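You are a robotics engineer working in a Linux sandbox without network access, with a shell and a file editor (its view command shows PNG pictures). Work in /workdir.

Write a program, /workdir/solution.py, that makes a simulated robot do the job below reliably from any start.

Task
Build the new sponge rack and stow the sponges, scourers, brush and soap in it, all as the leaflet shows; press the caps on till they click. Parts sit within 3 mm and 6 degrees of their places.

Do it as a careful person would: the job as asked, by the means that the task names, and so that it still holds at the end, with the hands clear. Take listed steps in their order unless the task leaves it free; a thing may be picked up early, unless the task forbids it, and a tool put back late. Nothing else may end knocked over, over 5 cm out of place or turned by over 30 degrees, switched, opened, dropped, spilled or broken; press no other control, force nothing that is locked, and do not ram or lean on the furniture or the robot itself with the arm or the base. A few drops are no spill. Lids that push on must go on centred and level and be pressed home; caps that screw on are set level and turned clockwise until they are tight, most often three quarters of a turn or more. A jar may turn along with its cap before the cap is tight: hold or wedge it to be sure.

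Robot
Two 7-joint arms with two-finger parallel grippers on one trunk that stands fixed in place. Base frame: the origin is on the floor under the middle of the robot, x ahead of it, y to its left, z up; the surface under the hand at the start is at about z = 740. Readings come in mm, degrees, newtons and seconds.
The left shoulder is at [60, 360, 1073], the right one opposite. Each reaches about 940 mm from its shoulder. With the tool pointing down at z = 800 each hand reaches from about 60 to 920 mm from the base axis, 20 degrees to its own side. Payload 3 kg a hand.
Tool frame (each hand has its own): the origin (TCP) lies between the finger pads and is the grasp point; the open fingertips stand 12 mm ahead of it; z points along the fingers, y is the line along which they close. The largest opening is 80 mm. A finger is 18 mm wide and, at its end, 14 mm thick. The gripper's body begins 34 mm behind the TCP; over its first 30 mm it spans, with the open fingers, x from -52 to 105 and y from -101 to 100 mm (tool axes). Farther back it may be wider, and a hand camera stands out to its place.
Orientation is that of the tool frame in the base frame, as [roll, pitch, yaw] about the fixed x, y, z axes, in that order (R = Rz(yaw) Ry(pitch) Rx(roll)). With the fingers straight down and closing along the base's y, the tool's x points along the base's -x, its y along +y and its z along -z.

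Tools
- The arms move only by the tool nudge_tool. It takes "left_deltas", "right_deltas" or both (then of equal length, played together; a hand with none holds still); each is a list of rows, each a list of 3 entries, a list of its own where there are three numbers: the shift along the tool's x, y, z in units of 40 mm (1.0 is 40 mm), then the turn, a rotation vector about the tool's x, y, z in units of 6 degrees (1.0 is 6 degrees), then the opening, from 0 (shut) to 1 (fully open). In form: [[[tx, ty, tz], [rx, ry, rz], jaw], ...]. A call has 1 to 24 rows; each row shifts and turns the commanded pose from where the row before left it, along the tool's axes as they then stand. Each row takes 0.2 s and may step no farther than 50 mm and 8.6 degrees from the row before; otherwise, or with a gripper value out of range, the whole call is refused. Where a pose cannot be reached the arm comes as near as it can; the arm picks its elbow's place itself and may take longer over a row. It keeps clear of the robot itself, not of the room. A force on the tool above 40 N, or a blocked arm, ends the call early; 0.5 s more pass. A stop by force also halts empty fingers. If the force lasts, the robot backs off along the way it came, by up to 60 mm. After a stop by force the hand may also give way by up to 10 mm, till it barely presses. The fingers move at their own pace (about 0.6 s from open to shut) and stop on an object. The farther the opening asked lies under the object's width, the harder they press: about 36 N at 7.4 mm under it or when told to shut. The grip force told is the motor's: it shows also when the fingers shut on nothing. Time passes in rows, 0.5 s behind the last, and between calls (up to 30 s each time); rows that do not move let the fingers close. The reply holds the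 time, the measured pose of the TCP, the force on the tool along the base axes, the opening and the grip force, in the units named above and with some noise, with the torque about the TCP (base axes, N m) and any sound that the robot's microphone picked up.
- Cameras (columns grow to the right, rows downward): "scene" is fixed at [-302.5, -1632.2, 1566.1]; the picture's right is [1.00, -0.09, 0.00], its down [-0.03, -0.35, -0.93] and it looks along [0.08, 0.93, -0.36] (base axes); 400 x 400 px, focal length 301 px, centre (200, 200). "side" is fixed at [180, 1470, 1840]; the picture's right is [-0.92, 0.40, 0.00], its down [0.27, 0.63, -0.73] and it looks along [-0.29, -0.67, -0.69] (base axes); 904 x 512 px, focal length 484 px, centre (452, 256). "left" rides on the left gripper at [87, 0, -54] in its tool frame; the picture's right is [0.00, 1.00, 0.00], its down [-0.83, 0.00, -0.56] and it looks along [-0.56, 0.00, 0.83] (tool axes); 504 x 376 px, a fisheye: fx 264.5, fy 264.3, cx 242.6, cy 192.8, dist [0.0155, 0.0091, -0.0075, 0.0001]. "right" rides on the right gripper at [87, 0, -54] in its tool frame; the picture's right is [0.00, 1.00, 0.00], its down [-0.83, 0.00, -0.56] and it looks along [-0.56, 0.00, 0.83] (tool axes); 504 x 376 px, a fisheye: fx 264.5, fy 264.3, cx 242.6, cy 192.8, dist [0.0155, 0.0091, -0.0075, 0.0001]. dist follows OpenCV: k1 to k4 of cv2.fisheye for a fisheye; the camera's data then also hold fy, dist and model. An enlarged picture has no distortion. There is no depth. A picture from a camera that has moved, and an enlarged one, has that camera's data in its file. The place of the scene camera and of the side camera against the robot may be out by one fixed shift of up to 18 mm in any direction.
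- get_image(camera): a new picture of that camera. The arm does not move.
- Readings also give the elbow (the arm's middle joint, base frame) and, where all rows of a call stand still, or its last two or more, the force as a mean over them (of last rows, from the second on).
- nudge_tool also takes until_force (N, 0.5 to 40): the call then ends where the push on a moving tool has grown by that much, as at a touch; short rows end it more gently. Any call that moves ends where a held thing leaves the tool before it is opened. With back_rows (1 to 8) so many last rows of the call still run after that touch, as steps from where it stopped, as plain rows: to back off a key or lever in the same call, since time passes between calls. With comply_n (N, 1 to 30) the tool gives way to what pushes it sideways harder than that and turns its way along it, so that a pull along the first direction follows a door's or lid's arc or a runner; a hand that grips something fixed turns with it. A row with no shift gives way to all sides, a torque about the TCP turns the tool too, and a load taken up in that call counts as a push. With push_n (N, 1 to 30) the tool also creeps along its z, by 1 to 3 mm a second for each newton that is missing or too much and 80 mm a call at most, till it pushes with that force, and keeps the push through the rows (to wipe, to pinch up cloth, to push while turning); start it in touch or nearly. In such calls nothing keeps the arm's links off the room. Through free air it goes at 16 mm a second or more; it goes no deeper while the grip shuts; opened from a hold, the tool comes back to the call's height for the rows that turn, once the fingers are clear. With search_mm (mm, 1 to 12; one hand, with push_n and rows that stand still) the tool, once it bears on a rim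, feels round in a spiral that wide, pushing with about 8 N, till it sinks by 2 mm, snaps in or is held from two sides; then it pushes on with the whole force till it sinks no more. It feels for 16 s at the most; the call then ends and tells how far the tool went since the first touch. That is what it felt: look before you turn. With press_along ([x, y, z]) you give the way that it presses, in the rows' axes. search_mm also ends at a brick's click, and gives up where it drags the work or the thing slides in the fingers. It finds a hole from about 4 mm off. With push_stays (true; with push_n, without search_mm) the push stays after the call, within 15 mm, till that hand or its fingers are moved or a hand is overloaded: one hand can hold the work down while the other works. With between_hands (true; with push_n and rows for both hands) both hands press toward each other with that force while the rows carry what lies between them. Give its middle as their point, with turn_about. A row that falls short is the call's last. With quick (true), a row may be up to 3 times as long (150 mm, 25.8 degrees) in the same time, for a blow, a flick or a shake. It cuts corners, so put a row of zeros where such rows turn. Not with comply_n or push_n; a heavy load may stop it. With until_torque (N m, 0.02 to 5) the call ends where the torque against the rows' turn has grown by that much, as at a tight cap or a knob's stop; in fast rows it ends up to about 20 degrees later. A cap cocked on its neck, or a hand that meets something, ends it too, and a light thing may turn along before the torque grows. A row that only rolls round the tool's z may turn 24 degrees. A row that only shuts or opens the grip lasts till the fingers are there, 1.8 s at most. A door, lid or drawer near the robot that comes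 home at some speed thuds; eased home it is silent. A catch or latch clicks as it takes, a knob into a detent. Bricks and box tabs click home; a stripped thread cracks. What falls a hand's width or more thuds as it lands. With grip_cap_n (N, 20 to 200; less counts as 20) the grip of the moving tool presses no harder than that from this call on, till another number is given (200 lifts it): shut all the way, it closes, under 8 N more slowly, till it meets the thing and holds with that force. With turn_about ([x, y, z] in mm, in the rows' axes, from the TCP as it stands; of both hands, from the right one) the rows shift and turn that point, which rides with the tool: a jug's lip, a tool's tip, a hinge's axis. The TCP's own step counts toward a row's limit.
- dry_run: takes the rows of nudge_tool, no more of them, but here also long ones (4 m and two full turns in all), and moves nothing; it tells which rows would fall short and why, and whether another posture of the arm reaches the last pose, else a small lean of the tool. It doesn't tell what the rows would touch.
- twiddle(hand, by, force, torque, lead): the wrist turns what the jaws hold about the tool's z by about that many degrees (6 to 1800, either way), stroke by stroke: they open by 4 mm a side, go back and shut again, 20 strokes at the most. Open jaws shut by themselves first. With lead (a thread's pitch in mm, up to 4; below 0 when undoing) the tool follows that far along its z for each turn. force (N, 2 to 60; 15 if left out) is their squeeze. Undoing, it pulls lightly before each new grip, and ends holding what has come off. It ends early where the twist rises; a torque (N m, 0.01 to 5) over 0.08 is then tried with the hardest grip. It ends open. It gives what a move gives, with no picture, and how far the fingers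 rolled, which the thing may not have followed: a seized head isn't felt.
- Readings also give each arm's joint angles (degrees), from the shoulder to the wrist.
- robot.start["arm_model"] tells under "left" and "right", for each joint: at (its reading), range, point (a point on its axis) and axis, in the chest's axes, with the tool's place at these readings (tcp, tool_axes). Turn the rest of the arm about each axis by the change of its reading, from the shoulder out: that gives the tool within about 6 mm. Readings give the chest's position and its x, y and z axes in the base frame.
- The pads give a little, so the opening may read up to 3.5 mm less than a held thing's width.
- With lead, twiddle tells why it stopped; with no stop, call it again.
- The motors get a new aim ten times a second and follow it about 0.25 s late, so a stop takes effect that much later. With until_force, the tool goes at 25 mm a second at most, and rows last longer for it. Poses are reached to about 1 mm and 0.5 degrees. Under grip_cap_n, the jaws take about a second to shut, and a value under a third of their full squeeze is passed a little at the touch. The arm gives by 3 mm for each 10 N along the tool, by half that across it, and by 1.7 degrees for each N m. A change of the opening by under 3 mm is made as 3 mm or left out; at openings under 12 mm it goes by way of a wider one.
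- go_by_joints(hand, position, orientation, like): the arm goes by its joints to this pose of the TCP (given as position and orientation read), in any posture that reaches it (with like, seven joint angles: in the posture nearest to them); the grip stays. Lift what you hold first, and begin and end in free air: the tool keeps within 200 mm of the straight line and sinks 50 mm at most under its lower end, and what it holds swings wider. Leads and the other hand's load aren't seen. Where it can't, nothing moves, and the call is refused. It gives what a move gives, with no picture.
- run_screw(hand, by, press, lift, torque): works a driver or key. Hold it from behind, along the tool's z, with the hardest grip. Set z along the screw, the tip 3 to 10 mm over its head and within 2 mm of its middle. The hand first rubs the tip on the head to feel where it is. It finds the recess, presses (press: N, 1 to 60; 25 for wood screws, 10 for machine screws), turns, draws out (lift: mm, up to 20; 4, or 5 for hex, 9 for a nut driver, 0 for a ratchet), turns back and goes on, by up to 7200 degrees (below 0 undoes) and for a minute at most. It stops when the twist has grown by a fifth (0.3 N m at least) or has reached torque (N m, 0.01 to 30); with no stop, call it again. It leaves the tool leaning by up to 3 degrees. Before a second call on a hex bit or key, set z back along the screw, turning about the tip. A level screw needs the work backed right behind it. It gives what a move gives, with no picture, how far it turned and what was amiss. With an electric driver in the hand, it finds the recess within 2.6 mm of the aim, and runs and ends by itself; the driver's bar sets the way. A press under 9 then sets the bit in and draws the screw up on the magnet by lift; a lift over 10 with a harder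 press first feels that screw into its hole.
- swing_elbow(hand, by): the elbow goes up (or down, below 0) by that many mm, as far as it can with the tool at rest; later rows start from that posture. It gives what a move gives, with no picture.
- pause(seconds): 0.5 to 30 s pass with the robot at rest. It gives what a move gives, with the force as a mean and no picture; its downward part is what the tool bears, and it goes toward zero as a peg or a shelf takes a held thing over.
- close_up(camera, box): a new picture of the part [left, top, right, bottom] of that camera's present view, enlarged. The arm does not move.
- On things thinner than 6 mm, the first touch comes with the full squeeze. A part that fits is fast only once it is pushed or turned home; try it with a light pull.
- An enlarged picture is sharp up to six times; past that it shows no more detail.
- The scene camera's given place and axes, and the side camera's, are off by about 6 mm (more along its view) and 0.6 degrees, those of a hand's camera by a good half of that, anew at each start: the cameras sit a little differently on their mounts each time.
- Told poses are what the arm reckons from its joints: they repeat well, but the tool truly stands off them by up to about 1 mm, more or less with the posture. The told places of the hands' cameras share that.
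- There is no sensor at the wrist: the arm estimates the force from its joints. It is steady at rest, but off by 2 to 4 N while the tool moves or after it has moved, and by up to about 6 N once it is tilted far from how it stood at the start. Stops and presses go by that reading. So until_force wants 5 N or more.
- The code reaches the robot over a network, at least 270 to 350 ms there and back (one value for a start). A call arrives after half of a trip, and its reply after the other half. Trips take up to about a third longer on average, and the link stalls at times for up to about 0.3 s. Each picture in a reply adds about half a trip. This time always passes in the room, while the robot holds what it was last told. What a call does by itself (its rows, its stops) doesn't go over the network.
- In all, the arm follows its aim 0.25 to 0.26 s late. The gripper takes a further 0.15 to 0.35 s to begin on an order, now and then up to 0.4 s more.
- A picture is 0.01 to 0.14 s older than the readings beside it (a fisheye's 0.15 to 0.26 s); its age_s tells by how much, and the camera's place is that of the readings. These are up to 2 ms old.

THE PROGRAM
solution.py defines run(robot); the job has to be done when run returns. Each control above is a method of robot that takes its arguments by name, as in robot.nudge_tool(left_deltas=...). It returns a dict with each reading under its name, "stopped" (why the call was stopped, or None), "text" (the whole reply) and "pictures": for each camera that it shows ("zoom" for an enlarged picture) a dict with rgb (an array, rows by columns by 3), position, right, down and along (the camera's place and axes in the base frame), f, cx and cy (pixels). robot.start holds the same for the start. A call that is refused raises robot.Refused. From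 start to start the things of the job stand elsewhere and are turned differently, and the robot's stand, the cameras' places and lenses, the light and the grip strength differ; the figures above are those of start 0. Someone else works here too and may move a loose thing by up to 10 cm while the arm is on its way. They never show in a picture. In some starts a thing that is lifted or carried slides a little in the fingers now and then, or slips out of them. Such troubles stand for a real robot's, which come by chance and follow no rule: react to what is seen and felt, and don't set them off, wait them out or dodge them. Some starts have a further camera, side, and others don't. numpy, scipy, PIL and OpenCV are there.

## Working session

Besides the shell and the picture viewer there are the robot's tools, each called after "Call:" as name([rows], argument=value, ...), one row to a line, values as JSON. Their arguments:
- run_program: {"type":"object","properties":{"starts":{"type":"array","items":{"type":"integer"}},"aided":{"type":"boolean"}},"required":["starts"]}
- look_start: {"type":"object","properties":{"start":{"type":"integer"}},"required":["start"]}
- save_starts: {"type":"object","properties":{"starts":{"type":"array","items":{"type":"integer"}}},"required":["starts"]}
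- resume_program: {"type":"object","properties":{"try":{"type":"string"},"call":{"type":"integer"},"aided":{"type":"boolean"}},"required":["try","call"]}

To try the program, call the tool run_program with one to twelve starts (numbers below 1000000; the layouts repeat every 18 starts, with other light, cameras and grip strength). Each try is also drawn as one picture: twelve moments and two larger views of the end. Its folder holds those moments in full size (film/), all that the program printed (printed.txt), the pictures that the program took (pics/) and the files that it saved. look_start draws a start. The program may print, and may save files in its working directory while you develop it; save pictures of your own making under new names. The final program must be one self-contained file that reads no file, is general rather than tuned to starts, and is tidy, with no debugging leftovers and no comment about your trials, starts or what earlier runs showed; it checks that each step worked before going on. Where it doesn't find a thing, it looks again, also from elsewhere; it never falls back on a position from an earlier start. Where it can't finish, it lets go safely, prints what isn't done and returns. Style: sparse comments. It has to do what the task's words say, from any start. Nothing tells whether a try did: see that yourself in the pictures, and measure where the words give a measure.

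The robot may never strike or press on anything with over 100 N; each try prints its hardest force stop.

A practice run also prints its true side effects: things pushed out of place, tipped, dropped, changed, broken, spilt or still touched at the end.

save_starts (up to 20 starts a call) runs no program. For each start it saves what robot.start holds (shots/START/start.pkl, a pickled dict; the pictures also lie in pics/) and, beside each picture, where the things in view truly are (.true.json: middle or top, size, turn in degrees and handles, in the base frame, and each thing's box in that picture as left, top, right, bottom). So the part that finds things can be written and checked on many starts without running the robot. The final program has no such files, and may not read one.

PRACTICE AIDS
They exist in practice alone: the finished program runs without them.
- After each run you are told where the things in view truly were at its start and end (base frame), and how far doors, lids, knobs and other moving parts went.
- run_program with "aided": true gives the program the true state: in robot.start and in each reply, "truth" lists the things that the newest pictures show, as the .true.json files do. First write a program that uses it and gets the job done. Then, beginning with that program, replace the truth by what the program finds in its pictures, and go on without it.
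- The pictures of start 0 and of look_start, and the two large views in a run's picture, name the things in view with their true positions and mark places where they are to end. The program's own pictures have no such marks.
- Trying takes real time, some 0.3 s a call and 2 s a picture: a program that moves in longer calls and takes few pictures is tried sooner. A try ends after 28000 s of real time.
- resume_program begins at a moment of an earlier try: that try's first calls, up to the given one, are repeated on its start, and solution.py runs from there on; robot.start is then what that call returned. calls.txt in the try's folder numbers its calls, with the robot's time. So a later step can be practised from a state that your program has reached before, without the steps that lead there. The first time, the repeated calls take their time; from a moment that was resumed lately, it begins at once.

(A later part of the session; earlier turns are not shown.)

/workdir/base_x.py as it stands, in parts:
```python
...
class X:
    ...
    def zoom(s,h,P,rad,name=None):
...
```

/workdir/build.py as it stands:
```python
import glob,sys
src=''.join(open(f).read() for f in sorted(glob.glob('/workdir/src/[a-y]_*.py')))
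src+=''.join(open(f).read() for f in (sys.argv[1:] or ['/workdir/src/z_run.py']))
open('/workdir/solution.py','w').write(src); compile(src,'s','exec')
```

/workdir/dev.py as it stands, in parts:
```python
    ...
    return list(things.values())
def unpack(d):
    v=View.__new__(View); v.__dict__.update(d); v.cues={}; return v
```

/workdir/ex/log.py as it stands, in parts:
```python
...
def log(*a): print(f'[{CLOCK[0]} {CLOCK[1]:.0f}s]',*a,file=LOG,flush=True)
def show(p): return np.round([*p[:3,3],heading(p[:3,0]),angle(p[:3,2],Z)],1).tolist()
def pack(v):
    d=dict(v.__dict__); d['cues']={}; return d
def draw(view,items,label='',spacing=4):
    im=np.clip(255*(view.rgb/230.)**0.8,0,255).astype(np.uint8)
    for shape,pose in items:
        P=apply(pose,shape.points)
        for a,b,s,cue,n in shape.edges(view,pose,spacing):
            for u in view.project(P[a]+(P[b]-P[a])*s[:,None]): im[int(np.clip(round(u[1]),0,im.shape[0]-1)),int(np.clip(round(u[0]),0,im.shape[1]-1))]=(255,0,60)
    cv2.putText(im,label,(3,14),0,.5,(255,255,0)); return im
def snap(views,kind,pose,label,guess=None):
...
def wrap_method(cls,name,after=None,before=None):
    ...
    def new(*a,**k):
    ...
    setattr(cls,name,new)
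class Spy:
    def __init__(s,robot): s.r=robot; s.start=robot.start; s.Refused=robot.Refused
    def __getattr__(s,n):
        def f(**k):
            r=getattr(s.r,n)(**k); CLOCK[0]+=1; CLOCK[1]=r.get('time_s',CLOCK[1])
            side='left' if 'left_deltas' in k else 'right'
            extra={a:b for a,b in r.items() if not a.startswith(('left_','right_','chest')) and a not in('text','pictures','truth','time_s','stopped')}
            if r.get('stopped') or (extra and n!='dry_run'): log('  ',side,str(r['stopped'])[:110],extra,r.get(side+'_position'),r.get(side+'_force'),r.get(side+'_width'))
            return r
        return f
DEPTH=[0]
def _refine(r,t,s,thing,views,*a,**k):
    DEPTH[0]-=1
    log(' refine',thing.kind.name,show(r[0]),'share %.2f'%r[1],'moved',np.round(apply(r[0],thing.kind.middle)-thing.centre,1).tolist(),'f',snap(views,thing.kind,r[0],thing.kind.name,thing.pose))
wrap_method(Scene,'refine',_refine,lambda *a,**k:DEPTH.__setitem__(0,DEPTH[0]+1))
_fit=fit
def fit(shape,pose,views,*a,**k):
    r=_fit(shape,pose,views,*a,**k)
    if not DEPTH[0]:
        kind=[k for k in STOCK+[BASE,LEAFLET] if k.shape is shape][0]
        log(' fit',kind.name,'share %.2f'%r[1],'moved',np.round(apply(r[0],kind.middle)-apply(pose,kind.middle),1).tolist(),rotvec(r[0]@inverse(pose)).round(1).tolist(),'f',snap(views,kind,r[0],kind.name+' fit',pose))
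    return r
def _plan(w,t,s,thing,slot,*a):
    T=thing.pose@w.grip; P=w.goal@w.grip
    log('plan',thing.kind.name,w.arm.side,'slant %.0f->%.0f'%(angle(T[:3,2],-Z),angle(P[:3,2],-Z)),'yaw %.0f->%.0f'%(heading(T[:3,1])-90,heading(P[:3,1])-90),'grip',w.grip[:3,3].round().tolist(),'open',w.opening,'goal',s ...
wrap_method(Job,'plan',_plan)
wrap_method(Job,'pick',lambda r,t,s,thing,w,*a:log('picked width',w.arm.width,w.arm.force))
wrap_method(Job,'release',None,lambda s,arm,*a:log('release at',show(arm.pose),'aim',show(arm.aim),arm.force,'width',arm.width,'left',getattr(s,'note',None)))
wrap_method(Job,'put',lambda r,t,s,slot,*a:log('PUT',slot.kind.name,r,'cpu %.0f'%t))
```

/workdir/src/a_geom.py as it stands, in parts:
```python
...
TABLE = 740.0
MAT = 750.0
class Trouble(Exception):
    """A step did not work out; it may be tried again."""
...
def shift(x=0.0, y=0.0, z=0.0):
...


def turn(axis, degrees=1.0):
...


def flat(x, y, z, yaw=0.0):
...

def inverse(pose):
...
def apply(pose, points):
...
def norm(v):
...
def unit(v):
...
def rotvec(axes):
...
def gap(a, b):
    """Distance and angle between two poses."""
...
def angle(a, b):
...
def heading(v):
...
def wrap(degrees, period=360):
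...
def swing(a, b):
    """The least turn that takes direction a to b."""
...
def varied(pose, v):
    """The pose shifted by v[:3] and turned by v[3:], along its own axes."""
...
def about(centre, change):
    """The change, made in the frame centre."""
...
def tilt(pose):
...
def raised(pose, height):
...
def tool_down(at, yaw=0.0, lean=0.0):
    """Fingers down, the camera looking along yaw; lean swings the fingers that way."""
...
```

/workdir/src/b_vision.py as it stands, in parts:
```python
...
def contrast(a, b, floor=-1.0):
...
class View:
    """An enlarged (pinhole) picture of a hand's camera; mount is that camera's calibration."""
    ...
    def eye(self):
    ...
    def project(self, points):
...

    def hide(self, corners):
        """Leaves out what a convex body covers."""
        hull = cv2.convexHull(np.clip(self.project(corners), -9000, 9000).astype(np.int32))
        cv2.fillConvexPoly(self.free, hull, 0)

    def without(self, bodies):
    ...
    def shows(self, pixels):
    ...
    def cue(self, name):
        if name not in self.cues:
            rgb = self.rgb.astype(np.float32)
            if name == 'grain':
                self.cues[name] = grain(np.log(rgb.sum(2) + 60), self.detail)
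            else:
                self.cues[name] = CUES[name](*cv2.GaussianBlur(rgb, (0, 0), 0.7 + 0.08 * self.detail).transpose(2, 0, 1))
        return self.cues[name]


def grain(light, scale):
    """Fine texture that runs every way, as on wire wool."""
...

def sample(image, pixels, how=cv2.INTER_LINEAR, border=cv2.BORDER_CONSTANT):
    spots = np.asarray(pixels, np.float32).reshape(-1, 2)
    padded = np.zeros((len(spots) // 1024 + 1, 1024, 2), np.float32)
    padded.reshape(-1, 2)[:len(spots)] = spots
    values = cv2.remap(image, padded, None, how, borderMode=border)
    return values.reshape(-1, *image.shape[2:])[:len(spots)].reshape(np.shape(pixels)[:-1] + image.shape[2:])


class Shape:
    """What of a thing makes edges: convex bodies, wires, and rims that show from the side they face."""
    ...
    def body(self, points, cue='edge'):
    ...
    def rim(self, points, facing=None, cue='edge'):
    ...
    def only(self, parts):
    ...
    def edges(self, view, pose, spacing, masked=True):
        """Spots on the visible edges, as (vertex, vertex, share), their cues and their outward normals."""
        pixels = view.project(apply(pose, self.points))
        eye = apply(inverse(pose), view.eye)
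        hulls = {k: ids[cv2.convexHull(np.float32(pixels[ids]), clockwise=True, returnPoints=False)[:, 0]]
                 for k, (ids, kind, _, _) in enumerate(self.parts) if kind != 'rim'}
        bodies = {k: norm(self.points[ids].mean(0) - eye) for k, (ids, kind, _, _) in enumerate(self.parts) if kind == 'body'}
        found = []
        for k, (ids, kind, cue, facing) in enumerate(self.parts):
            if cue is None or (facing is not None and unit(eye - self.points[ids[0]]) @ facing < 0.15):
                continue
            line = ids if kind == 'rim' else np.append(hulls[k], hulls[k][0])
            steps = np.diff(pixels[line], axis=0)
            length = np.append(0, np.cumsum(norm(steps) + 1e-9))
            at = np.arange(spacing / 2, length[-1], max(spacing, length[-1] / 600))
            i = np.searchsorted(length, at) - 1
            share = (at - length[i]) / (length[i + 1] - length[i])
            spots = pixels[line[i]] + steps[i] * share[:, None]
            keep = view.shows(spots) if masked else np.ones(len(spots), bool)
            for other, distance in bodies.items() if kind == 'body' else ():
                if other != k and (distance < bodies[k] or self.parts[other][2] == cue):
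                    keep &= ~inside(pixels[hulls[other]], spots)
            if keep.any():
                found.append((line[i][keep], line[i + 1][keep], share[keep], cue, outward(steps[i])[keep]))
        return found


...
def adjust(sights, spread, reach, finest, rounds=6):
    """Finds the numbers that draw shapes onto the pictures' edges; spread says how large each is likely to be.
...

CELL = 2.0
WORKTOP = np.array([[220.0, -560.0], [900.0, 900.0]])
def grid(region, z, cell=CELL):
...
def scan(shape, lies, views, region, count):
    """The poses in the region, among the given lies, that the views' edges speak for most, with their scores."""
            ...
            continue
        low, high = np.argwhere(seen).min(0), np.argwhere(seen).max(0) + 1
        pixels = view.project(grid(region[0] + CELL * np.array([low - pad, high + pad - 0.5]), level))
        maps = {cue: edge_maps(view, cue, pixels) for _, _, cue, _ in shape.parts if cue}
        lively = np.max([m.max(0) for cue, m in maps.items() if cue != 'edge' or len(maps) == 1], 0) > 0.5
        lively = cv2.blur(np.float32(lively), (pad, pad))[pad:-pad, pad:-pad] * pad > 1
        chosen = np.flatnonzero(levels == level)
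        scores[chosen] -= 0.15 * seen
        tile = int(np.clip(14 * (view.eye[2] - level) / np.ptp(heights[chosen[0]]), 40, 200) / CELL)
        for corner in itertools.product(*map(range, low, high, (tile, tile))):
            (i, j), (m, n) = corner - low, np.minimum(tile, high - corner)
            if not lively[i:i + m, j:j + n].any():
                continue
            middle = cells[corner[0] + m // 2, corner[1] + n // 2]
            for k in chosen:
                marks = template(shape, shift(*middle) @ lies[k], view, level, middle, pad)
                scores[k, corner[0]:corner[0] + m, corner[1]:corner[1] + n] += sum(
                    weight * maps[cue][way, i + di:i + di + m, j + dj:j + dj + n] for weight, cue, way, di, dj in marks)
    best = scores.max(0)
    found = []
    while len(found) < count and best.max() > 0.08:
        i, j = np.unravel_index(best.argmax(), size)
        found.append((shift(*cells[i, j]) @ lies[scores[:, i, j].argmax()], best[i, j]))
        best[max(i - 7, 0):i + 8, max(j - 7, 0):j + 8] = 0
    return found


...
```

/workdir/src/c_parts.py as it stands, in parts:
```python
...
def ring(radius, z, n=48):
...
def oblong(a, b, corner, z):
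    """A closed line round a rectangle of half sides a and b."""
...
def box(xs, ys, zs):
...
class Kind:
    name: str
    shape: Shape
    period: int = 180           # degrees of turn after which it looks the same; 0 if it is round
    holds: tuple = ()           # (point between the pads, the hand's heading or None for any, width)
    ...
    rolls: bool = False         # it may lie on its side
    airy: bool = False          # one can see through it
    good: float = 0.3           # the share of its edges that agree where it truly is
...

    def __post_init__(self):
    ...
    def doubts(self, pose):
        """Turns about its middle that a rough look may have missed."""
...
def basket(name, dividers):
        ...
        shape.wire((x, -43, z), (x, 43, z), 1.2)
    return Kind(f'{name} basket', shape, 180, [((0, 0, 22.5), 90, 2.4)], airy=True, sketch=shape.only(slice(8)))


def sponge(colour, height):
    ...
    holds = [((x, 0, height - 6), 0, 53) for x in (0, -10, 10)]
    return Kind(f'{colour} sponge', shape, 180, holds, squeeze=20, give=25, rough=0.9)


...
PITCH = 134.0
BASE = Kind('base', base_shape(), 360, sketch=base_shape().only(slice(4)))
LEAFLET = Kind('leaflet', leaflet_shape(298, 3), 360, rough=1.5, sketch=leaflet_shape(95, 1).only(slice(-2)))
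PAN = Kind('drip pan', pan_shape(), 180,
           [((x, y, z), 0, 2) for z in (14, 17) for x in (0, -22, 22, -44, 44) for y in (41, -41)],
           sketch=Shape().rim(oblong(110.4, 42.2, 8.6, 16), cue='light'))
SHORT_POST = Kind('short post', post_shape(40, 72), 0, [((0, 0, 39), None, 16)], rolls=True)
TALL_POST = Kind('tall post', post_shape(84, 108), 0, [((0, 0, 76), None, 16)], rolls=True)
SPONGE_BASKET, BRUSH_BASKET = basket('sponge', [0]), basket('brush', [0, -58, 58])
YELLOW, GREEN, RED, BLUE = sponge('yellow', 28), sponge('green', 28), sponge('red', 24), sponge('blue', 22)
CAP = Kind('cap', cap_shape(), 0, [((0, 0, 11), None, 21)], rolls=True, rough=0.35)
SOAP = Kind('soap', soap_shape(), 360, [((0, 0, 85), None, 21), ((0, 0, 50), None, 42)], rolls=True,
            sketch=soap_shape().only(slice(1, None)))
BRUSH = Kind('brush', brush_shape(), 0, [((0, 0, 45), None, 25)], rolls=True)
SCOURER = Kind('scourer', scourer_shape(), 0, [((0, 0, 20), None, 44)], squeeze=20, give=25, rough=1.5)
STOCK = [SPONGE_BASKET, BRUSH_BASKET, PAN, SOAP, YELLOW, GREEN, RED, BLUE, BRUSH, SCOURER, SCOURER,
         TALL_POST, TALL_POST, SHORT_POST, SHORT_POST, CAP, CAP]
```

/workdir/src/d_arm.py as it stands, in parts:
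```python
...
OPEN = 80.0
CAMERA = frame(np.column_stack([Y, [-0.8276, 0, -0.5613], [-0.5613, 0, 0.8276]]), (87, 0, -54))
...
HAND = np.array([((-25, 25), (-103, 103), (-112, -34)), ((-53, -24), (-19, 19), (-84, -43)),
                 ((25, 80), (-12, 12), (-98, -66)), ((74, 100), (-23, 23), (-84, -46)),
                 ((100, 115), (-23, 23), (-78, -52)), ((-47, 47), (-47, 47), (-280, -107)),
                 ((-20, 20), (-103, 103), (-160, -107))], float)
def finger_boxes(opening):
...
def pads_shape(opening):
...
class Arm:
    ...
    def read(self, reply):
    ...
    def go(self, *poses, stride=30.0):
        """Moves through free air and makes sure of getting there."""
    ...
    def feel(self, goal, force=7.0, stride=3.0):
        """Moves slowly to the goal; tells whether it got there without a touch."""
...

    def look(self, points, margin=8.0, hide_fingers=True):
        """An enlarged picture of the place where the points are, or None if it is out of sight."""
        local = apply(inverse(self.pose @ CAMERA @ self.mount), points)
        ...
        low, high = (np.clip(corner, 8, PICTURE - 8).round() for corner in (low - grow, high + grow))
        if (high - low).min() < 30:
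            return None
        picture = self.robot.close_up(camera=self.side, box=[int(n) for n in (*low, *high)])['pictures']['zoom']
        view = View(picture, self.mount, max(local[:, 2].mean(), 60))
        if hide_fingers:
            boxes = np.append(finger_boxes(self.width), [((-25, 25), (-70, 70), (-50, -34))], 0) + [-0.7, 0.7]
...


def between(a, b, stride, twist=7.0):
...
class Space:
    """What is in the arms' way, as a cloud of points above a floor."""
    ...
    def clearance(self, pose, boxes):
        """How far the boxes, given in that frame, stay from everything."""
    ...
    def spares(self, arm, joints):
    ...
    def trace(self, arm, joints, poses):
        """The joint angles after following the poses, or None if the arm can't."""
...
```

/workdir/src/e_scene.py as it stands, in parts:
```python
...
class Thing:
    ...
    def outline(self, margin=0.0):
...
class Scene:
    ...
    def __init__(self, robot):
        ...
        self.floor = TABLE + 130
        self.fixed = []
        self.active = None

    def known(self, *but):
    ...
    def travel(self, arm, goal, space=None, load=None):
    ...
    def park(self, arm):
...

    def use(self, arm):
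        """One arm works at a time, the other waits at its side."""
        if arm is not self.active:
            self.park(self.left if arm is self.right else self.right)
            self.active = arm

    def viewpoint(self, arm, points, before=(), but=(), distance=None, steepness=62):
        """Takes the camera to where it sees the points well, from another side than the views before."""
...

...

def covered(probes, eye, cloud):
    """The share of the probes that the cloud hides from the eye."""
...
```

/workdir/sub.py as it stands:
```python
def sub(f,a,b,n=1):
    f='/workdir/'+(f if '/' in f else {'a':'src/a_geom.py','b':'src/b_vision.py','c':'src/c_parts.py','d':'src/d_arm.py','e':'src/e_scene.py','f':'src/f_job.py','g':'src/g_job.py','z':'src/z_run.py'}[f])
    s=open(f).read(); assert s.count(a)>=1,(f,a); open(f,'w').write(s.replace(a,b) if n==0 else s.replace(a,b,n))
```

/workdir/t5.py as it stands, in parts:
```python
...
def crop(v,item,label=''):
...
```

```bash
cd /workdir && df -h . | tail -1 && python - <<'E'
from sub import sub
sub('b','''            if name == 'grain':
                self.cues[name] = grain(np.log(rgb.sum(2) + 60), self.detail)
''','''            if name in TEXTURES:
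                self.cues[name] = TEXTURES[name](np.log(rgb.sum(2) + 60), self.detail)
''')
sub('b','''def sample(image''','''def mesh(light, scale):
    """Texture that fills an area, as a basket's wires do."""
    fine = cv2.GaussianBlur(light, (0, 0), 0.5 + 0.2 * scale) - cv2.GaussianBlur(light, (0, 0), 0.5 + 2 * scale)
    energy = np.sqrt(cv2.GaussianBlur(fine ** 2, (0, 0), 3 * scale))
    return 0.3 * np.log(0.01 + cv2.morphologyEx(energy, cv2.MORPH_OPEN, np.ones((int(24 * scale),) * 2)))


TEXTURES = {'grain': grain, 'mesh': mesh}


def sample(image''')
sub('b','''    def hide(self, corners):''','''    def sharpen(self, parts):
        """Doubles the detail with enlarged parts of the same view."""
        self.rgb = cv2.resize(self.rgb, None, fx=2, fy=2)
        self.free = cv2.resize(self.free, None, fx=2, fy=2)
        self.f, self.centre, self.detail = 2 * self.f, 2 * self.centre + 0.5, 2 * self.detail
        total, weights = 1e-3 * np.float32(self.rgb), np.full((*self.free.shape, 1), 1e-3)
        for part in parts:
            corners = box((0, part.rgb.shape[1] - 1), (0, part.rgb.shape[0] - 1), (0,))[:, :2]
            rays = np.column_stack([(corners - part.centre) / part.f, np.ones(4)]) * 500
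            warp = cv2.getPerspectiveTransform(np.float32(corners), np.float32(self.project(apply(part.pose, rays))))
            inner = ndimage.distance_transform_cdt(np.pad(part.free[1:-1, 1:-1], 1)).astype(np.float32)
            rgb, weight = (cv2.warpPerspective(image, warp, self.free.shape[::-1]) for image in (part.rgb, inner))
            total += rgb * weight[..., None]
            weights += weight[..., None]
        self.rgb = np.uint8(total / weights + 0.5)

    def hide(self, corners):''')
sub('b','''np.ptp(heights[chosen[0]]), 40, 200)''','''(np.ptp(heights[chosen[0]]) + 1), 40, 200)''')
sub('b','''        best[max(i - 7, 0):i + 8, max(j - 7, 0):j + 8] = 0
''','''        best[max(i - apart, 0):i + apart + 1, max(j - apart, 0):j + apart + 1] = 0
''')
sub('b','''    found = []
    while len(found) < count''','''    found, apart = [], max(7, pad // 5)
    while len(found) < count''')
sub('b','''    return points''' if 0 else '''CELL = 2.0''','''CELL = 2.0''')
sub('c','''    return Kind(f'{name} basket', shape, 180, [((0, 0, 22.5), 90, 2.4)], airy=True, sketch=shape.only(slice(8)))''',
'''    sketch = Shape().body(box((-116, 116), (-46, 46), (2, 28)), 'mesh')
    return Kind(f'{name} basket', shape, 180, [((0, 0, 22.5), 90, 2.4)], airy=True, good=0.4, sketch=sketch)''')
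sub('d','''    def look(self, points, margin=8.0, hide_fingers=True):''','''    def look(self, points, margin=8.0, hide_fingers=True, sharp=False):''')
sub('d','''        picture = self.robot.close_up(camera=self.side, box=[int(n) for n in (*low, *high)])['pictures']['zoom']
        view = View(picture, self.mount, max(local[:, 2].mean(), 60))
''','''        view = self.zoom(low, high, max(local[:, 2].mean(), 60))
        if sharp:
            size = (high - low) * 0.53
            corners = box(*np.transpose([low, high - size]), (0,))[:, :2]
            view.sharpen([self.zoom(corner, corner + size) for corner in corners])
''')
sub('d','''    def look(self''','''    def zoom(self, low, high, distance=400.0):
        reply = self.robot.close_up(camera=self.side, box=[int(n) for n in (*low, *high)])
        return View(reply['pictures']['zoom'], self.mount, distance)

    def look(self''')
sub('d','''        if (high - low).min() < 30:
            return None
''','''        if (high - low).min() < 30:
            raise Trouble(f'the {self.side} camera does not face its mark')
''')
sub('d','''the points are, or None if it is out of sight."""''','''the points are."""''')
s=open('src/e_scene.py').read()
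a=s.index('    def viewpoint(')
b=s.index('def covered(')
s=s[:a]+'''    def viewpoint(self, arm, points, before=(), but=(), distance=None, steepness=62, facing=None):
        """Takes the camera to where it sees the points well, from another side than the views before."""
        self.use(arm)
        space, others = self.space(), self.space(*but).points
        centre = (points.min(0) + points.max(0)) / 2
        size = norm(points - centre).max()
        distance = distance or 150 + 1.25 * size
        probes = points[np.linspace(0, len(points) - 1, 24).astype(int)]
        others = others[(norm(others - centre) < distance) & (others[:, 2] > max(points[:, 2].min(), MAT) + 2)]
        options = []
        for yaw, lean, above, further in itertools.product(range(-180, 180, 30), (0, -12, -24, 15), (8, 20), (1, 1.35, 1.7)):
            tool = tool_down((0, 0, 0), yaw, lean)
            sight = (tool @ CAMERA @ turn(X, above))[:3, 2]
            tool[:3, 3] = centre - sight * distance * further - (tool @ CAMERA)[:3, 3]
            local = apply(inverse(tool @ CAMERA), probes)
            down = np.degrees(np.arctan2(local[:, 1], local[:, 2]))
            far, twisted = gap(arm.aim, tool)
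            cost = far / 25 + twisted / 8 + abs(90 - angle(sight, -Z) - steepness) + 50 * (further - 1)
            cost += 100 * np.mean((down < -37) | (down > 17)) + (0 if facing is None else abs(wrap(yaw - facing)))
            cost += sum(2.5 * max(0, 38 - angle(sight, centre - view.eye)) for view in before)
            options.append((cost + 150 * covered(probes, apply(tool, CAMERA[:3, 3]), others), tool))
        for _, tool in sorted(options, key=lambda option: option[0]):
            if space.room(tool, arm.width) > 14 and arm.posture(tool) is not None:
                route = space.route(arm, arm.aim, arm.joints, tool, arm.width)
                if route:
                    arm.go(*route[0])
                    return
        raise Trouble(f'the {arm.side} camera finds no place to look from')

    def nearest(self, point):
        """The arm that is handier for the point, the working one if it will do."""
        return min(self.arms, key=lambda arm: norm(point - arm.shoulder) - 150 * (arm is self.active))

    def overview(self, x, y, steepness=90, facing=0, arm=None):
        square = box((-200, 0, 200), (-200, 0, 200), (0,)) + [x, y, MAT]
        arm = arm or self.nearest(square.mean(0))
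        self.viewpoint(arm, square, (), self.known(), 460, steepness, facing)
        return arm.look(square, 50, sharp=True)

    def survey(self, aside=0):
        """Wide views of the whole worktop, from above and aslant."""
        views = []
        for arm, ys in (self.right, (-330, -150, 30)), (self.left, (690, 510, 330, 150)):
            for y in ys:
                views.append(self.overview(490 + aside, y, 90, aside, arm))
            for y in ys[-1] + arm.sign * np.array([40, 260]):
                views.append(self.overview(660 - aside, y, 58, aside, arm))
        return views

    def calibrate(self, arm, sights, spread, reach):
        """Finds how the camera sits on the hand. The first six numbers move it about the pads."""
        start, pads = arm.mount.copy(), shift(*inverse(CAMERA)[:3, 3])

        def change(v):
            return about(pads, varied(np.eye(4), v[:6]))

        def as_seen(view, pose):
            return lambda v: about(view.told, inverse(change(v))) @ pose(v)

        v, share = adjust([(shape, view, as_seen(view, pose), slack) for shape, view, pose, slack in sights],
                          spread, reach, 0.4, 10)
        arm.mount[:] = change(v) @ start
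        return v, share

    def calibrate_near(self, arm):
        self.viewpoint(arm, box((470, 570), arm.sign * 400 + np.array([-50, 50]), (MAT,)), distance=460, steepness=90, facing=0)
        sights = []
        for opening in 24, OPEN:
            arm.grip(opening)
            shape = pads_shape(arm.width)
            view = arm.look(apply(arm.pose, shape.points), 14, hide_fingers=False)
            sights.append((shape, view, lambda v, tool=view.told @ inverse(CAMERA): tool, 0.08))
        return self.calibrate(arm, sights, [4, 4, 6, 0.3, 0.3, 0.3], 6.0)[1]

    def calibrate_far(self, arm):
        base, views = self.base.pose, []
        for x, half, distance in (0, 150, None), (0, 150, None), (-105, 45, 200), (105, 45, 200):
            points = apply(base, box((x - half, x + half), (-55, 55), (7, 27)))
            self.viewpoint(arm, points, views, [self.base], distance)
            views.append(arm.look(points, 15))
        sights = [(BASE.shape, view, lambda v: varied(base, v[6:]), 0.7) for view in views]
        v, share = self.calibrate(arm, sights, [0, 0, 0, 0.6, 0.6, 0.2, 6, 6, 1, 0, 0, 1.5], 6.0)
        self.base.pose = varied(base, v[6:])
        return share

    def take_stock(self):
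        for arm in self.arms:
            self.calibrate_near(arm)
        views = self.survey()
        for thing in self.base, self.leaflet:
            region = WORKTOP if thing is self.base else self.base.centre[:2] + [[60, -150], [260, 150]]
            lies = [flat(0, 0, TABLE, yaw) for yaw in range(-123, -56, 3)]
            found = self.candidates(thing, views, region, lies)
            if not found:
                views += self.survey(-60)
                found = self.candidates(thing, views, region, lies)
            if not found:
                raise Trouble(f'the {thing.kind.name} is not to be found')
            thing.pose = found[0]
        for arm in self.right, self.left:
            self.calibrate_far(arm)
        close = {thing: self.find(thing, views) for thing in self.stock}
        for thing in self.stock:
            if thing.pose is None:
                close[thing] = self.search(thing)
        self.sort_baskets(close)
        self.map_ground(views)
        self.floor = TABLE

    def sort_baskets(self, views):
        """Of the two baskets, the brush basket is the one with three dividers."""
        lower, upper = (next(t for t in self.stock if t.kind is kind) for kind in (SPONGE_BASKET, BRUSH_BASKET))
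        dividers = BRUSH_BASKET.shape.only(slice(-4, None))
        shares = [fit(dividers, t.pose, views[t], t.pose, [0.3] * 3 + [0.1] * 3, 1.5, 0.5, 0.3)[1] for t in (lower, upper)]
        if shares[0] > shares[1]:
            lower.pose, upper.pose = upper.pose, lower.pose

    def map_ground(self, views):
        """Finds the mats, which are bluer than the table, and the collars that the posts stand in."""
        cells = grid(WORKTOP, MAT)
        total, count = np.zeros((2, *cells.shape[:2]))
        for arm in self.arms:
            plans = []
            for view in (v.without(t.outline(3) for t in self.known()) for v in views if v.mount is arm.mount):
                pixels = view.project(cells)
                r, _, b = np.float32(sample(cv2.blur(view.rgb, (3, 3)), pixels)).transpose(2, 0, 1)
                warmth = contrast(r, b)
                plans.append(np.where(view.shows(pixels) & (abs(warmth) < 0.25), warmth, np.nan))
            between_both = np.nanpercentile(plans, (12, 70)).mean()
            total += np.nansum(np.array(plans) < between_both, 0)
            count += np.isfinite(plans).sum(0)
        patches, _ = ndimage.label(ndimage.binary_opening(total > 0.5 * count, iterations=2))
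        standing = np.array([t.centre[:2] for t in self.stock if t.outline()[:, 2].min() > MAT - 3])
        for k in np.flatnonzero(np.bincount(patches.ravel())[1:] > 1500) + 1:
            middle, sides, yaw = cv2.minAreaRect(np.float32(cells[patches == k][:, :2]))
            pose, half = flat(*middle, MAT, yaw), np.array(sides) / 2
            if (abs(apply(inverse(pose), np.pad(standing, ((0, 0), (0, 1))))[:, :2]) < half).all(1).any():
                self.mats.append((pose, half))
                self.fixed.append(apply(pose, box(*(np.linspace(-h, h, int(h / 2.5)) for h in half), (0,))))
        for thing in self.stock:
            if thing.kind in (SHORT_POST, TALL_POST) and tilt(thing.pose) < 20:
                self.fixed.append(apply(thing.pose, ring(12.5, 12, 24)))

    def candidates(self, thing, views, region, lies, bare=()):
        """Poses that the views speak for, best first. Other things are left out of the views, but for the bare ones."""
        kind = thing.kind
        views = [view.without(t.outline(3) for t in self.known(thing, *bare)) for view in views]
        loose = [8, 8, 1, 0, 0, 3] if kind in (BASE, LEAFLET) else [8, 8, 5] + [min(np.degrees(12 / kind.size), 15)] * 3
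        found = []
        for guess, score in scan(kind.sketch, lies, views, region, 7):
            pose, share = fit(kind.shape, guess, views, shift(*apply(guess, kind.middle)), loose, 9, max(kind.rough, 0.9), 1.0)
            found.append((share * np.sqrt(score), share, pose))
        poses, taken = [], [t.centre for t in self.known(thing)]
        for _, share, pose in sorted(found, key=lambda option: -option[0]):
            centre = apply(pose, kind.middle)
            if share > 0.6 * kind.good and all(norm(centre - other) > 10 for other in taken):
                poses.append(pose)
                taken.append(centre)
        return poses

    def find(self, thing, views, region=WORKTOP, anywhere=False):
        """Tries the likeliest places in the views from close by. Gives the close views of the one that holds."""
        kind = thing.kind
        bare = [t for t in self.known(thing) if t.kind in (BASE, PAN, SPONGE_BASKET, BRUSH_BASKET)] if anywhere else []
        levels = [TABLE + 7] + [t.pose[2, 3] + 3 for t in bare if t.placed and t.kind.airy]
        fallen = [False, True] if kind.rolls or (anywhere and kind.falls) else [False]
        for ways in [fallen] if kind in (CAP, SOAP) else [[way] for way in fallen]:
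            lies = [lie for level in levels for way in ways for lie in kind.lies(level, way)]
            for pose in self.candidates(thing, views, region, lies, bare)[:3]:
                thing.pose = pose
                close = self.measure(thing)
                if close:
                    return close
        thing.pose = None

    def search(self, thing):
        """Looks for a thing round where it last was, then all over the worktop, then from elsewhere."""
        floor, self.floor = self.floor, TABLE + 130
        last = None if thing.pose is None else thing.centre
        thing.pose, thing.placed = None, False
        try:
            for aside in None, 0, -60, 60:
                if aside is not None:
                    views, region = self.survey(aside), WORKTOP
                elif last is not None:
                    views, region = [self.overview(*last[:2], *how) for how in ((90, None), (60, None))], last[:2] + [[-170], [170]]
                else:
                    continue
                close = self.find(thing, views, region) or self.find(thing, views, region, anywhere=True)
                if close:
                    return close
            raise Trouble(f'the {thing.kind.name} is not to be found')
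        finally:
            self.floor = floor

    def unblocked(self, thing, views):
        """The views without what solid things in front of this one cover."""
        solid = [t for t in self.known(thing, self.base, self.leaflet) if not t.kind.airy and norm(t.centre - thing.centre) < 250]
        return [view.without(t.outline(1) for t in solid if t.centre[2] > thing.centre[2] + 2
                             or norm(t.centre - view.eye) < norm(thing.centre - view.eye) - thing.kind.size) for view in views]

    def refine(self, thing, views, reach=7.0, doubt=False):
        """The thing's pose as the views show it, and how well it fits."""
        kind, views = thing.kind, self.unblocked(thing, views)
        centre = shift(*thing.centre)
        loose = min(np.degrees(reach / kind.size), 20)
        guesses = [thing.pose] + ([about(centre, change) @ thing.pose for change in kind.doubts(thing.pose)] if doubt else [])
        pose, share = max((fit(kind.shape, guess, views, centre, [reach] * 3 + [loose] * 3, reach, kind.rough) for guess in guesses),
                          key=lambda found: found[1])
        rest = 90 * round(tilt(pose) / 90)
        if abs(tilt(pose) - rest) < np.degrees(2.5 * kind.rough / kind.size):
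            centre = shift(*apply(pose, kind.middle))
            level = about(centre, turn(unit(np.cross(Z, pose[:3, 2])), rest - tilt(pose))) @ pose
            return fit(kind.shape, level, views, centre, [2, 2, 2, 0, 0, loose], 3 * kind.rough, kind.rough)
        return pose, share

    def inspect(self, thing, arm=None):
        """Two close views of the thing, from different sides."""
        arm = arm or self.nearest(thing.centre)
        points, views = thing.outline(), []
        for _ in range(2):
            try:
                self.viewpoint(arm, points, views, [thing])
            except Trouble:
                arm = self.other(arm)
                self.viewpoint(arm, points, views, [thing])
            views.append(arm.look(points, 12))
        return views

    def measure(self, thing, arm=None):
        """Fixes the thing's pose from close by. Gives the views, or None if it is not there."""
        for _ in range(3):
            views, before = self.inspect(thing, arm), thing.centre
            pose, share = self.refine(thing, views, doubt=not thing.placed)
            if share < thing.kind.good * (0.7 if thing.placed else 1):
                return None
            thing.pose = pose
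            if norm(thing.centre - before) < 12:
                return views

    def locate(self, thing, arm=None):
        return (thing.pose is not None and self.measure(thing, arm)) or self.search(thing)


'''+s[b:]
s=s.replace('''        self.fixed = []
''','''        self.mats, self.fixed = [], []
''').replace('''            self.park(self.left if arm is self.right else self.right)''','''            self.park(self.other(arm))''').replace('''    def use(self, arm):''','''    def other(self, arm):
        return self.left if arm is self.right else self.right

    def use(self, arm):''')
open('src/e_scene.py','w').write(s)
sub('c','''    airy: bool''','''    falls: bool = False         # after a fall it may lie on its side
    airy: bool''')
sub('c','''squeeze=20, give=25, rough=0.9)''','''squeeze=20, give=25, falls=True, good=0.55, rough=0.9)''')
sub('c','''STOCK = [SPONGE_BASKET, BRUSH_BASKET, PAN, SOAP, YELLOW, GREEN, RED, BLUE, BRUSH, SCOURER, SCOURER,
         TALL_POST, TALL_POST, SHORT_POST, SHORT_POST, CAP, CAP]''','''STOCK = [SPONGE_BASKET, BRUSH_BASKET, YELLOW, GREEN, RED, BLUE, BRUSH, SOAP, CAP, CAP, SCOURER, SCOURER,
         PAN, TALL_POST, TALL_POST, SHORT_POST, SHORT_POST]''')
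sub('c','''           sketch=Shape().rim(oblong(110.4''','''           good=0.5, sketch=Shape().rim(oblong(110.4''')
sub('c',"None, 16)], rolls=True)","None, 16)], rolls=True, good=0.5)",0)
sub('c',"rolls=True, rough=0.35)","rolls=True, good=0.4, rough=0.35)")
E
cat > src/f_job.py <<'E'
# ---------------------------------------------------------------- planning

LIFT, HOVER = 45.0, 35.0


@dataclass(eq=False)
class Slot:
    """A place in the rack: by a point on the part that bears it, or between two such parts."""
    kind: Kind
    parents: list
    x: float
    height: float           # of its underside above the table
    depth: float = 0.0      # how far it slides into or onto its parents
    thing: Thing = None

    @property
    def goal(self):
        points = [apply(p.thing.pose, (self.x, 0, p.kind.high[2] * (not p.kind.period))) for p in self.parents]
        along = points[1] - points[0] if len(points) > 1 else self.parents[0].thing.pose[:3, 0]
        return flat(*np.mean(points, 0)[:2], TABLE + self.height, heading(along))


def leaflet_steps(base):
    """The leaflet's steps in order; x runs to the right as seen from the rack's teal front."""
    base = Slot(BASE, [], 0, 0, thing=base)
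    pan = Slot(PAN, [base], 0, 7)
    short = [Slot(SHORT_POST, [base], x, 7, 20) for x in (-PITCH, PITCH)]
    lower = Slot(SPONGE_BASKET, short, 0, 31, 32)
    sponges = [Slot(kind, [lower], x, height) for kind, x, height in
               ((YELLOW, -58, 34), (RED, 58, 34), (GREEN, -58, 62), (BLUE, 58, 58))]
    tall = [Slot(TALL_POST, [post], 0, 61, 18) for post in short]
    upper = Slot(BRUSH_BASKET, tall, 0, 129, 24)
    caps = [Slot(CAP, [post], 0, 159, 10) for post in tall]
    rest = [Slot(kind, [upper], x, 132) for kind, x in ((SCOURER, 87), (SCOURER, 29), (BRUSH, -29), (SOAP, -87))]
    return [pan, *short, lower, *sponges, *tall, upper, *caps, *rest]


@dataclass
class Way:
    """Which hand takes a thing, how, and where it is put down."""
    arm: Arm
    grip: np.ndarray
    width: float
    opening: float
    goal: np.ndarray = None
    depth: float = 0.0
    final: bool = False


def alike(kind, pose):
    """All poses in which the thing sits as it does in this one."""
    return [pose @ turn(Z, yaw) for yaw in range(0, 360, kind.period or 15)]


def miss(kind, pose, goal):
    """How far (mm along x, y, z and degrees) a thing is from its goal."""
    turned = min(gap(pose, same)[1] for same in alike(kind, goal)) if kind.period else angle(pose[:3, 2], goal[:3, 2])
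    return apply(pose, kind.middle) - apply(goal, kind.middle), turned


def backed(tool, distance):
    """The tool drawn back as nearly upward as it can without its fingers moving sideways."""
    return shift(*distance * unit(Z - tool[:3, 1] * tool[2, 1])) @ tool


def grips(kind, pose):
    """Ways to take the thing where it lies, as (cost, tool in its frame, width)."""
    lying = 35 < tilt(pose) < 145
    across = heading(np.cross(pose[2, :3], Z)) + 90 if 1 < tilt(pose) < 179 else 0
    for rank, (point, way, width) in enumerate(kind.holds):
        yaws = (way, way + 180) if way is not None else across + np.arange(0, 360, 180 if lying else 15)
        leans = range(-180, 180, 15) if kind.rolls else (0, -15, 15, -30, 30) if way is None else (0, -10, 10, -20, 20)
        for yaw, lean, back in itertools.product(yaws, leans, (0, 3, 5.5) if kind.rolls and lying else (0, 2.5) if kind is CAP else (0,)):
            grip = tool_down(point, yaw, lean) @ shift(z=-3 - back)
            tool = pose @ grip
            slant = angle(tool[:3, 2], -Z)
            if slant < 50 and abs(tool[2, 1]) < 0.5:
                yield 4 * rank + 0.4 * slant + 0.6 * abs(lean) + 2 * back + 60 * abs(tool[2, 1]), grip, width


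class Planner:
    """Finds a hand, a grip and a route that bring a thing from one pose to another."""

    def __init__(self, scene, thing):
        self.scene, self.kind = scene, thing.kind
        self.space = scene.space(thing)
        self.itself = Space([thing.kind.cloud], floor=-1e9)
        self.memory = {}

    def room(self, tool, opening):
        """The clearance of the tool at a thing and on its way there; the hand's counts less than the fingers'."""
        key = tool.round(1).tobytes(), opening
        if key not in self.memory:
            least = self.space.FAR
            for pose in tool, backed(tool, 12), backed(tool, 30):
                if least > 0:
                    least = min(least, self.space.clearance(pose, finger_boxes(opening)), self.space.clearance(pose, HAND) - 3)
            self.memory[key] = least
        return self.memory[key]

    def posture(self, arm, tool):
        key = tool.round(1).tobytes(), arm.side
        if key not in self.memory:
            joints = arm.posture(tool)
            self.memory[key] = joints if joints is not None and self.space.spares(arm, joints) else None
        return self.memory[key]

    def picks(self, pose):
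        found = []
        for cost, grip, width in grips(self.kind, pose):
            if self.itself.clearance(grip, np.append(HAND, finger_boxes(width + 7), 0)) < 1:
                continue
            rooms = [(self.room(pose @ grip, width + spare), spare) for spare in (8, 13, 20)]
            room, spare = max(rooms, key=lambda option: min(option[0], option[1] / 2))
            if room > 0.8:
                found.append((cost + 5 * max(0, 6 - min(room, spare / 2)), grip, width, min(width + spare, OPEN)))
        return found

    def way(self, pose, goals, depth=0.0, favourite=None):
        options = []
        for (cost, grip, width, opening), arm in itertools.product(self.picks(pose), self.scene.arms):
            tool = pose @ grip
            span = norm((tool[:3, 3] - arm.shoulder)[:2])
            twist = abs(wrap(heading(tool[:3, 1]) - 90 - heading(tool[:3, 3] - arm.shoulder)))
            cost += twist / 10 + max(0, span - 650) / 10 + 30 * (arm is not favourite)
            options.append((cost, Way(arm, grip, width, opening, depth=depth)))
        best = None
        for cost, way in sorted(options, key=lambda option: option[0]):
            if best and cost >= best[0]:
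                break
            arm, tool = way.arm, pose @ way.grip
            if self.posture(arm, tool) is None:
                continue
            ends = [(gap(tool, goal @ way.grip)[1] / 10 + 6 * max(0, 4 - self.room(goal @ way.grip, way.width + 6)), goal)
                    for goal in goals if self.room(goal @ way.grip, way.width + 6) > 0.3]
            for extra, goal in sorted(ends, key=lambda end: end[0]):
                if best and cost + extra >= best[0]:
                    break
                if self.posture(arm, goal @ way.grip) is not None and self.carries(way, tool, goal @ way.grip):
                    way.goal, best = goal, (cost + extra, way)
                    break
        return best and best[1]

    def carries(self, way, start, end):
        arm, lifted, above = way.arm, raised(start, LIFT), raised(end, way.depth + HOVER)
        joints = self.space.trace(arm, self.posture(arm, start), between(start, lifted, 30))
        route = joints is not None and self.space.route(arm, lifted, joints, above, way.width, (self.kind, way.grip))
        return bool(route) and self.space.trace(arm, route[1], between(above, end, 30)) is not None

    def spots(self, near):
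        """Roomy places on the mats, handy ones first."""
        reach = norm(self.kind.hull[:, :2]).max() + 4
        spots = np.vstack([np.zeros((0, 3))] + [apply(pose, box(*(np.arange(reach - h, h - reach, 10) for h in half), (0,)).reshape(-1, 3))
                                                for pose, half in self.scene.mats])
        points = self.space.points
        room = cKDTree(points[(points[:, 2] > MAT + 2), :2]).query(spots[:, :2])[0] - reach
        chosen = []
        for k in np.argsort(norm(spots - near) / 5 - np.minimum(room, 90)):
            if room[k] > 8 and all(norm(spots[k] - other) > 60 for other in chosen):
                chosen.append(spots[k])
        return chosen[:6]

    def detour(self, pose, goals, depth, favourite):
        """A way to a place on a mat from where the thing can be taken better."""
        kind, upturned = self.kind, tilt(pose) > 135
        for spot in self.spots((pose[:3, 3] + goals[0][:3, 3]) / 2):
            rests = [flat(*spot, yaw) for yaw in ((0, 90, 45, 135) if kind.period else (0,))]
            if kind.rolls:
                rests += [flat(*spot, yaw) @ kind.lies(0, True)[0] for yaw in range(0, 360, 45)]
            for rest in rests:
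                same = alike(kind, rest)
                way = self.way(pose, same, 0, favourite)
                if way and (upturned or self.way(way.goal, goals, depth, favourite)):
                    return way


E
cat > src/g_job.py <<'E'
# ---------------------------------------------------------------- the job

class Job(Scene):
    def __init__(self, robot):
        super().__init__(robot)
        self.slots = leaflet_steps(self.base)
        self.held = None

    def plan(self, thing, slot, favourite):
        planner, goals = Planner(self, thing), alike(thing.kind, slot.goal)
        way = planner.way(thing.pose, goals, slot.depth, favourite)
        if way:
            way.final = True
        way = way or planner.detour(thing.pose, goals, slot.depth, favourite)
        if not way:
            raise Trouble(f'no hand can bring the {thing.kind.name} to its place')
        return way

    def confirm(self, thing, views, reach):
        pose, share = self.refine(thing, views, reach)
        if share < thing.kind.good * 0.7:
            raise Trouble(f'the {thing.kind.name} is no longer where it was')
        thing.pose = pose

    def pick(self, thing, way, views):
        arm, kind = way.arm, thing.kind
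        above = np.clip(34 - apply(inverse(way.grip), kind.hull)[:, 2].min(), LIFT, 70)
        self.use(arm)
        self.travel(arm, backed(thing.pose @ way.grip, above))
        arm.grip(way.opening)
        view = arm.look(thing.outline())
        self.confirm(thing, [view], 2.0)
        self.confirm(thing, views + [view], 3.0)
        tool = thing.pose @ way.grip
        arm.go(backed(tool, above))
        if not arm.feel(tool, stride=4) and gap(arm.pose, tool)[0] > 2:
            raise Trouble(f'the fingers met something above the {kind.name}')
        pose, share = fit(kind.shape, thing.pose, [arm.look(thing.outline())], shift(*thing.centre),
                          [1.5, 1.5, 0.3, 0, 0, 1], 5, kind.rough, 0.2)
        off = apply(inverse(arm.pose) @ pose @ way.grip, 3 * Z) - 3 * Z
        if share < kind.good * 0.5 or norm(off) > 4:
            raise Trouble(f'the {kind.name} is not between the fingers')
        arm.grip(max(way.width - 12, 0), kind.squeeze)
        if not way.width - kind.give - 0.5 < arm.width < way.width + 3:
            raise Trouble(f'the grip on the {kind.name} reads {arm.width} mm')
        way.grip = way.grip @ shift(-off[0], 0, -off[2])
        self.held, thing.placed = (thing, way, arm.pose, arm.width), False
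        arm.go(raised(arm.aim, LIFT), stride=8)

    def check_grip(self):
        """Looks how the thing hangs in the hand, which may have changed since it was taken."""
        thing, way, _, width = self.held
        arm, kind = way.arm, thing.kind
        thing.pose = arm.pose @ inverse(way.grip)
        if arm.width < 0.5 * width:
            self.held = None
            raise Trouble(f'the {kind.name} has slipped out')
        view = arm.look(thing.outline(), 15)
        centre = arm.pose @ swing(Z, unit(arm.pose[2, :3] * [1, 0, 1]))
        pose, share = fit(kind.shape, thing.pose, [view], centre, [1, 0.3, 3, 0.5, 2, 0.5], 4, kind.rough, 0.15)
        way.grip = inverse(pose) @ arm.pose
        thing.pose = pose

    def place(self, thing, way):
        arm, kind, depth = way.arm, thing.kind, way.depth
        self.check_grip()
        self.travel(arm, raised(way.goal @ way.grip, depth + HOVER), self.space(thing), (kind, way.grip))
        for aside in [np.zeros(3), *ring(1.3, 0, 4)[:4]][:5 if depth else 2]:
            self.check_grip()
            tool = shift(*aside) @ way.goal @ way.grip
            arm.go(raised(tool, depth + HOVER - 5))
            if arm.feel(raised(tool, depth + 6), stride=4):
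                lag = arm.aim @ inverse(arm.pose)
                arm.feel(lag @ raised(tool, -2 if depth else -0.5), 30 if kind is CAP and way.final else 7, 2.5)
            if (arm.pose - tool)[2, 3] < 4:
                thing.pose = arm.pose @ inverse(way.grip)
                return self.release(arm, way.width + 6)
            arm.go(raised(tool, depth + HOVER), stride=8)
        raise Trouble(f'the {kind.name} does not go down into its place')

    def release(self, arm, opening):
        arm.grip(opening)
        self.held = None
        arm.feel(backed(arm.aim, 20), 10, 5)
        arm.go(backed(arm.aim, 45))
        arm.grip(OPEN)

    def recover(self):
        """Brings back what the hand holds and gets the hand clear."""
        if self.held:
            thing, way, origin, _ = self.held
            self.travel(way.arm, raised(origin, LIFT), self.space(thing), (thing.kind, way.grip))
            way.arm.feel(origin, stride=3)
            thing.pose = way.arm.pose @ inverse(way.grip)
            self.release(way.arm, way.opening)
        arm = self.active
        if self.space().room(arm.aim, OPEN) < 10:
            arm.go(backed(arm.aim, 45), stride=8)
        arm.grip(OPEN)

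    def sits(self, slot):
        off, turned = miss(slot.kind, slot.thing.pose, slot.goal)
        return norm(off[:2]) < 2.2 and abs(off[2]) < 3 and turned < 4.5

    def bring(self, slot):
        """One go at a step: to the slot itself, or to a place on the way."""
        free = [t for t in self.stock if t.kind is slot.kind and all(s.thing is not t for s in self.slots)]
        slot.thing = slot.thing or min(free, key=lambda t: t.centre[1] * np.sign(self.base.centre[1] - slot.goal[1, 3]))
        thing = slot.thing
        if thing.pose is None:
            self.search(thing)
        arm = self.plan(thing, slot, self.active).arm
        for parent in slot.parents:
            self.locate(parent.thing, arm)
        views = self.locate(thing, arm)
        way = self.plan(thing, slot, arm)
        self.pick(thing, way, views)
        self.place(thing, way)
        if way.final:
            thing.pose = min(alike(thing.kind, thing.pose), key=lambda pose: gap(pose, slot.goal)[1])
            thing.placed = True
        self.locate(thing, arm)

    def fill(self, slot):
        for _ in range(8):
            try:
                self.bring(slot)
                if self.sits(slot):
                    return
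            except Trouble as trouble:
                print(f'{slot.kind.name}: {trouble}')
                self.recover()
        raise Trouble(f'the {slot.kind.name} is not in its place')


E
python - <<'E'
s=open('/workdir/ex/log.py').read()
s=s[:s.index('def pack')]+'''def pack(v):
    d=dict(v.__dict__); d['cues']={}; d['rgb']=cv2.imencode('.png',v.rgb)[1]; d['free']=cv2.imencode('.png',v.free)[1]; return d
'''+s[s.index('def draw'):s.index('class Spy')]+'''class Spy:
    def __init__(s,robot): s.r=robot; s.start=robot.start; s.Refused=robot.Refused
    def __getattr__(s,n):
        def f(**k):
            r=getattr(s.r,n)(**k); CLOCK[0]+=1; CLOCK[1]=r.get('time_s',CLOCK[1])
            side='left' if 'left_deltas' in k else 'right'
            extra={a:b for a,b in r.items() if not a.startswith(('left','right','chest')) and 'times;' not in a and 'stopped in' not in a and a not in('text','pictures','truth','time_s','stopped','taken')}
            if r.get('stopped') or extra: log('  ',side,str(r['stopped'])[8:80],extra or '',r.get(side+'_position'),r.get(side+'_force'),r.get(side+'_width'))
            return r
        return f
DEPTH=[0]
def inner(*a,**k): DEPTH[0]+=1
def _refine(r,t,s,thing,views,*a,**k):
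    DEPTH[0]-=1
    log(' refine',thing.kind.name,show(r[0]),'%.2f'%r[1],np.round(apply(r[0],thing.kind.middle)-thing.centre,1).tolist(),'f%d'%snap(views,thing.kind,r[0],thing.kind.name,thing.pose))
wrap_method(Scene,'refine',_refine,inner)
def _cand(r,t,s,thing,*a,**k):
    DEPTH[0]-=1; log(' cand',thing.kind.name,[show(p) for p in r[:3]],'%.0fs'%t)
wrap_method(Scene,'candidates',_cand,inner)
_fit=fit
def fit(shape,pose,views,*a,**k):
    r=_fit(shape,pose,views,*a,**k)
    if not DEPTH[0]:
        kind=[k for k in STOCK+[BASE,LEAFLET] if k.shape is shape]
        if not kind: log(' fit other %.2f'%r[1]); return r
        kind=kind[0]
        log(' fit',kind.name,'%.2f'%r[1],np.round(apply(r[0],kind.middle)-apply(pose,kind.middle),1).tolist(),rotvec(r[0]@inverse(pose)).round(1).tolist(),'f%d'%snap(views,kind,r[0],kind.name+' fit',pose))
    return r
def _plan(w,t,s,thing,slot,*a):
    T=thing.pose@w.grip; P=w.goal@w.grip
    log('plan',thing.kind.name,w.arm.side,'' if w.final else 'DETOUR','slant %.0f->%.0f'%(angle(T[:3,2],-Z),angle(P[:3,2],-Z)),'yaw %.0f->%.0f'%(heading(T[:3,1])-90,heading(P[:3,1])-90),'grip',w.grip[:3,3].round().tolist(),'open',w.opening,'goal',show(w.goal),'%.1fs'%t)
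wrap_method(Job,'plan',_plan)
wrap_method(Job,'pick',lambda r,t,s,thing,w,*a:log('picked width',w.arm.width,w.arm.reply[w.arm.side+'_grasp_force']))
wrap_method(Job,'release',None,lambda s,arm,*a:log('release at',show(arm.pose),arm.force,'width',arm.width,'thing',show(s.held[0].pose) if s.held else ''))
wrap_method(Job,'recover',None,lambda s:log('RECOVER'))
wrap_method(Job,'bring')
wrap_method(Scene,'search',None,lambda s,t:log('SEARCH',t.kind.name))
def _sits(r,t,s,slot):
    o,a=miss(slot.kind,slot.thing.pose,slot.goal); log('SITS' if r else 'MISS',slot.kind.name,o.round(1).tolist(),round(a,1),'cpu %.0f'%time.process_time())
wrap_method(Job,'sits',_sits)
wrap_method(Scene,'calibrate',lambda r,t,s,arm,*a:log('cal',arm.side,r[0].round(1).tolist(),'%.2f'%r[1]))
SURVEYS=[]
def _survey(r,t,s,*a):
    pickle.dump(dict(views=[pack(v) for v in r]),open('survey%s.pkl'%(len(SURVEYS) or ''),'wb')); SURVEYS.append(r)
wrap_method(Scene,'survey',_survey)
def _stock(r,t,s):
    pickle.dump(dict(views=[pack(v) for v in SURVEYS[0]],things=[(t.kind.name,t.pose) for t in s.known()],mats=s.mats),open('survey.pkl','wb'))
    log('STOCK',[(t.kind.name,show(t.pose)) for t in s.known()],'mats',[(show(p),h.round().tolist()) for p,h in s.mats],'cpu %.0f'%time.process_time())
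wrap_method(Scene,'take_stock',_stock)
'''
open('/workdir/ex/log.py','w').write(s)
s=open('/workdir/dev.py').read()
s=s[:s.index('def unpack')]+'''def unpack(d):
    v=View.__new__(View); v.__dict__.update(d); v.cues={}
    if v.rgb.ndim<3: v.rgb=cv2.imdecode(v.rgb,1); v.free=cv2.imdecode(v.free,0)
    return v
KINDS={k.name:k for k in STOCK+[BASE,LEAFLET]}
'''
open('/workdir/dev.py','w').write(s)
E
cat > ex/e5.py <<'E'
def run(robot):
    S=Job(Spy(robot))
    try:
        S.take_stock()
        for slot in S.slots: S.fill(slot)
    except Exception as e:
        log('FAILED',traceback.format_exc())
E
cat > sh.py <<'E'
import sys,glob
from PIL import Image
d=sorted(glob.glob(f'/workdir/runs/{sys.argv[1]}*'))[-1] if not sys.argv[1].startswith('runs') else sys.argv[1]
ims=[]
for n in sys.argv[2:]:
    i=Image.open(f'{d}/f{int(n):03d}.jpg'); ims+=[i.crop((x,0,x+504,504)) for x in range(0,i.width,504)]
c=min(4,len(ims)); k=1 if len(ims)<=4 else .75; s=int(504*k)
M=Image.new('RGB',(s*c,s*((len(ims)+c-1)//c)))
for n,i in enumerate(ims): M.paste(i.resize((s,s)),(s*(n%c),s*(n//c)))
M.save('/workdir/v/a.png')
E
python build.py ex/log.py ex/e5.py
```

```text
/dev/vda        252G  2.0G   80G   3% /
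```

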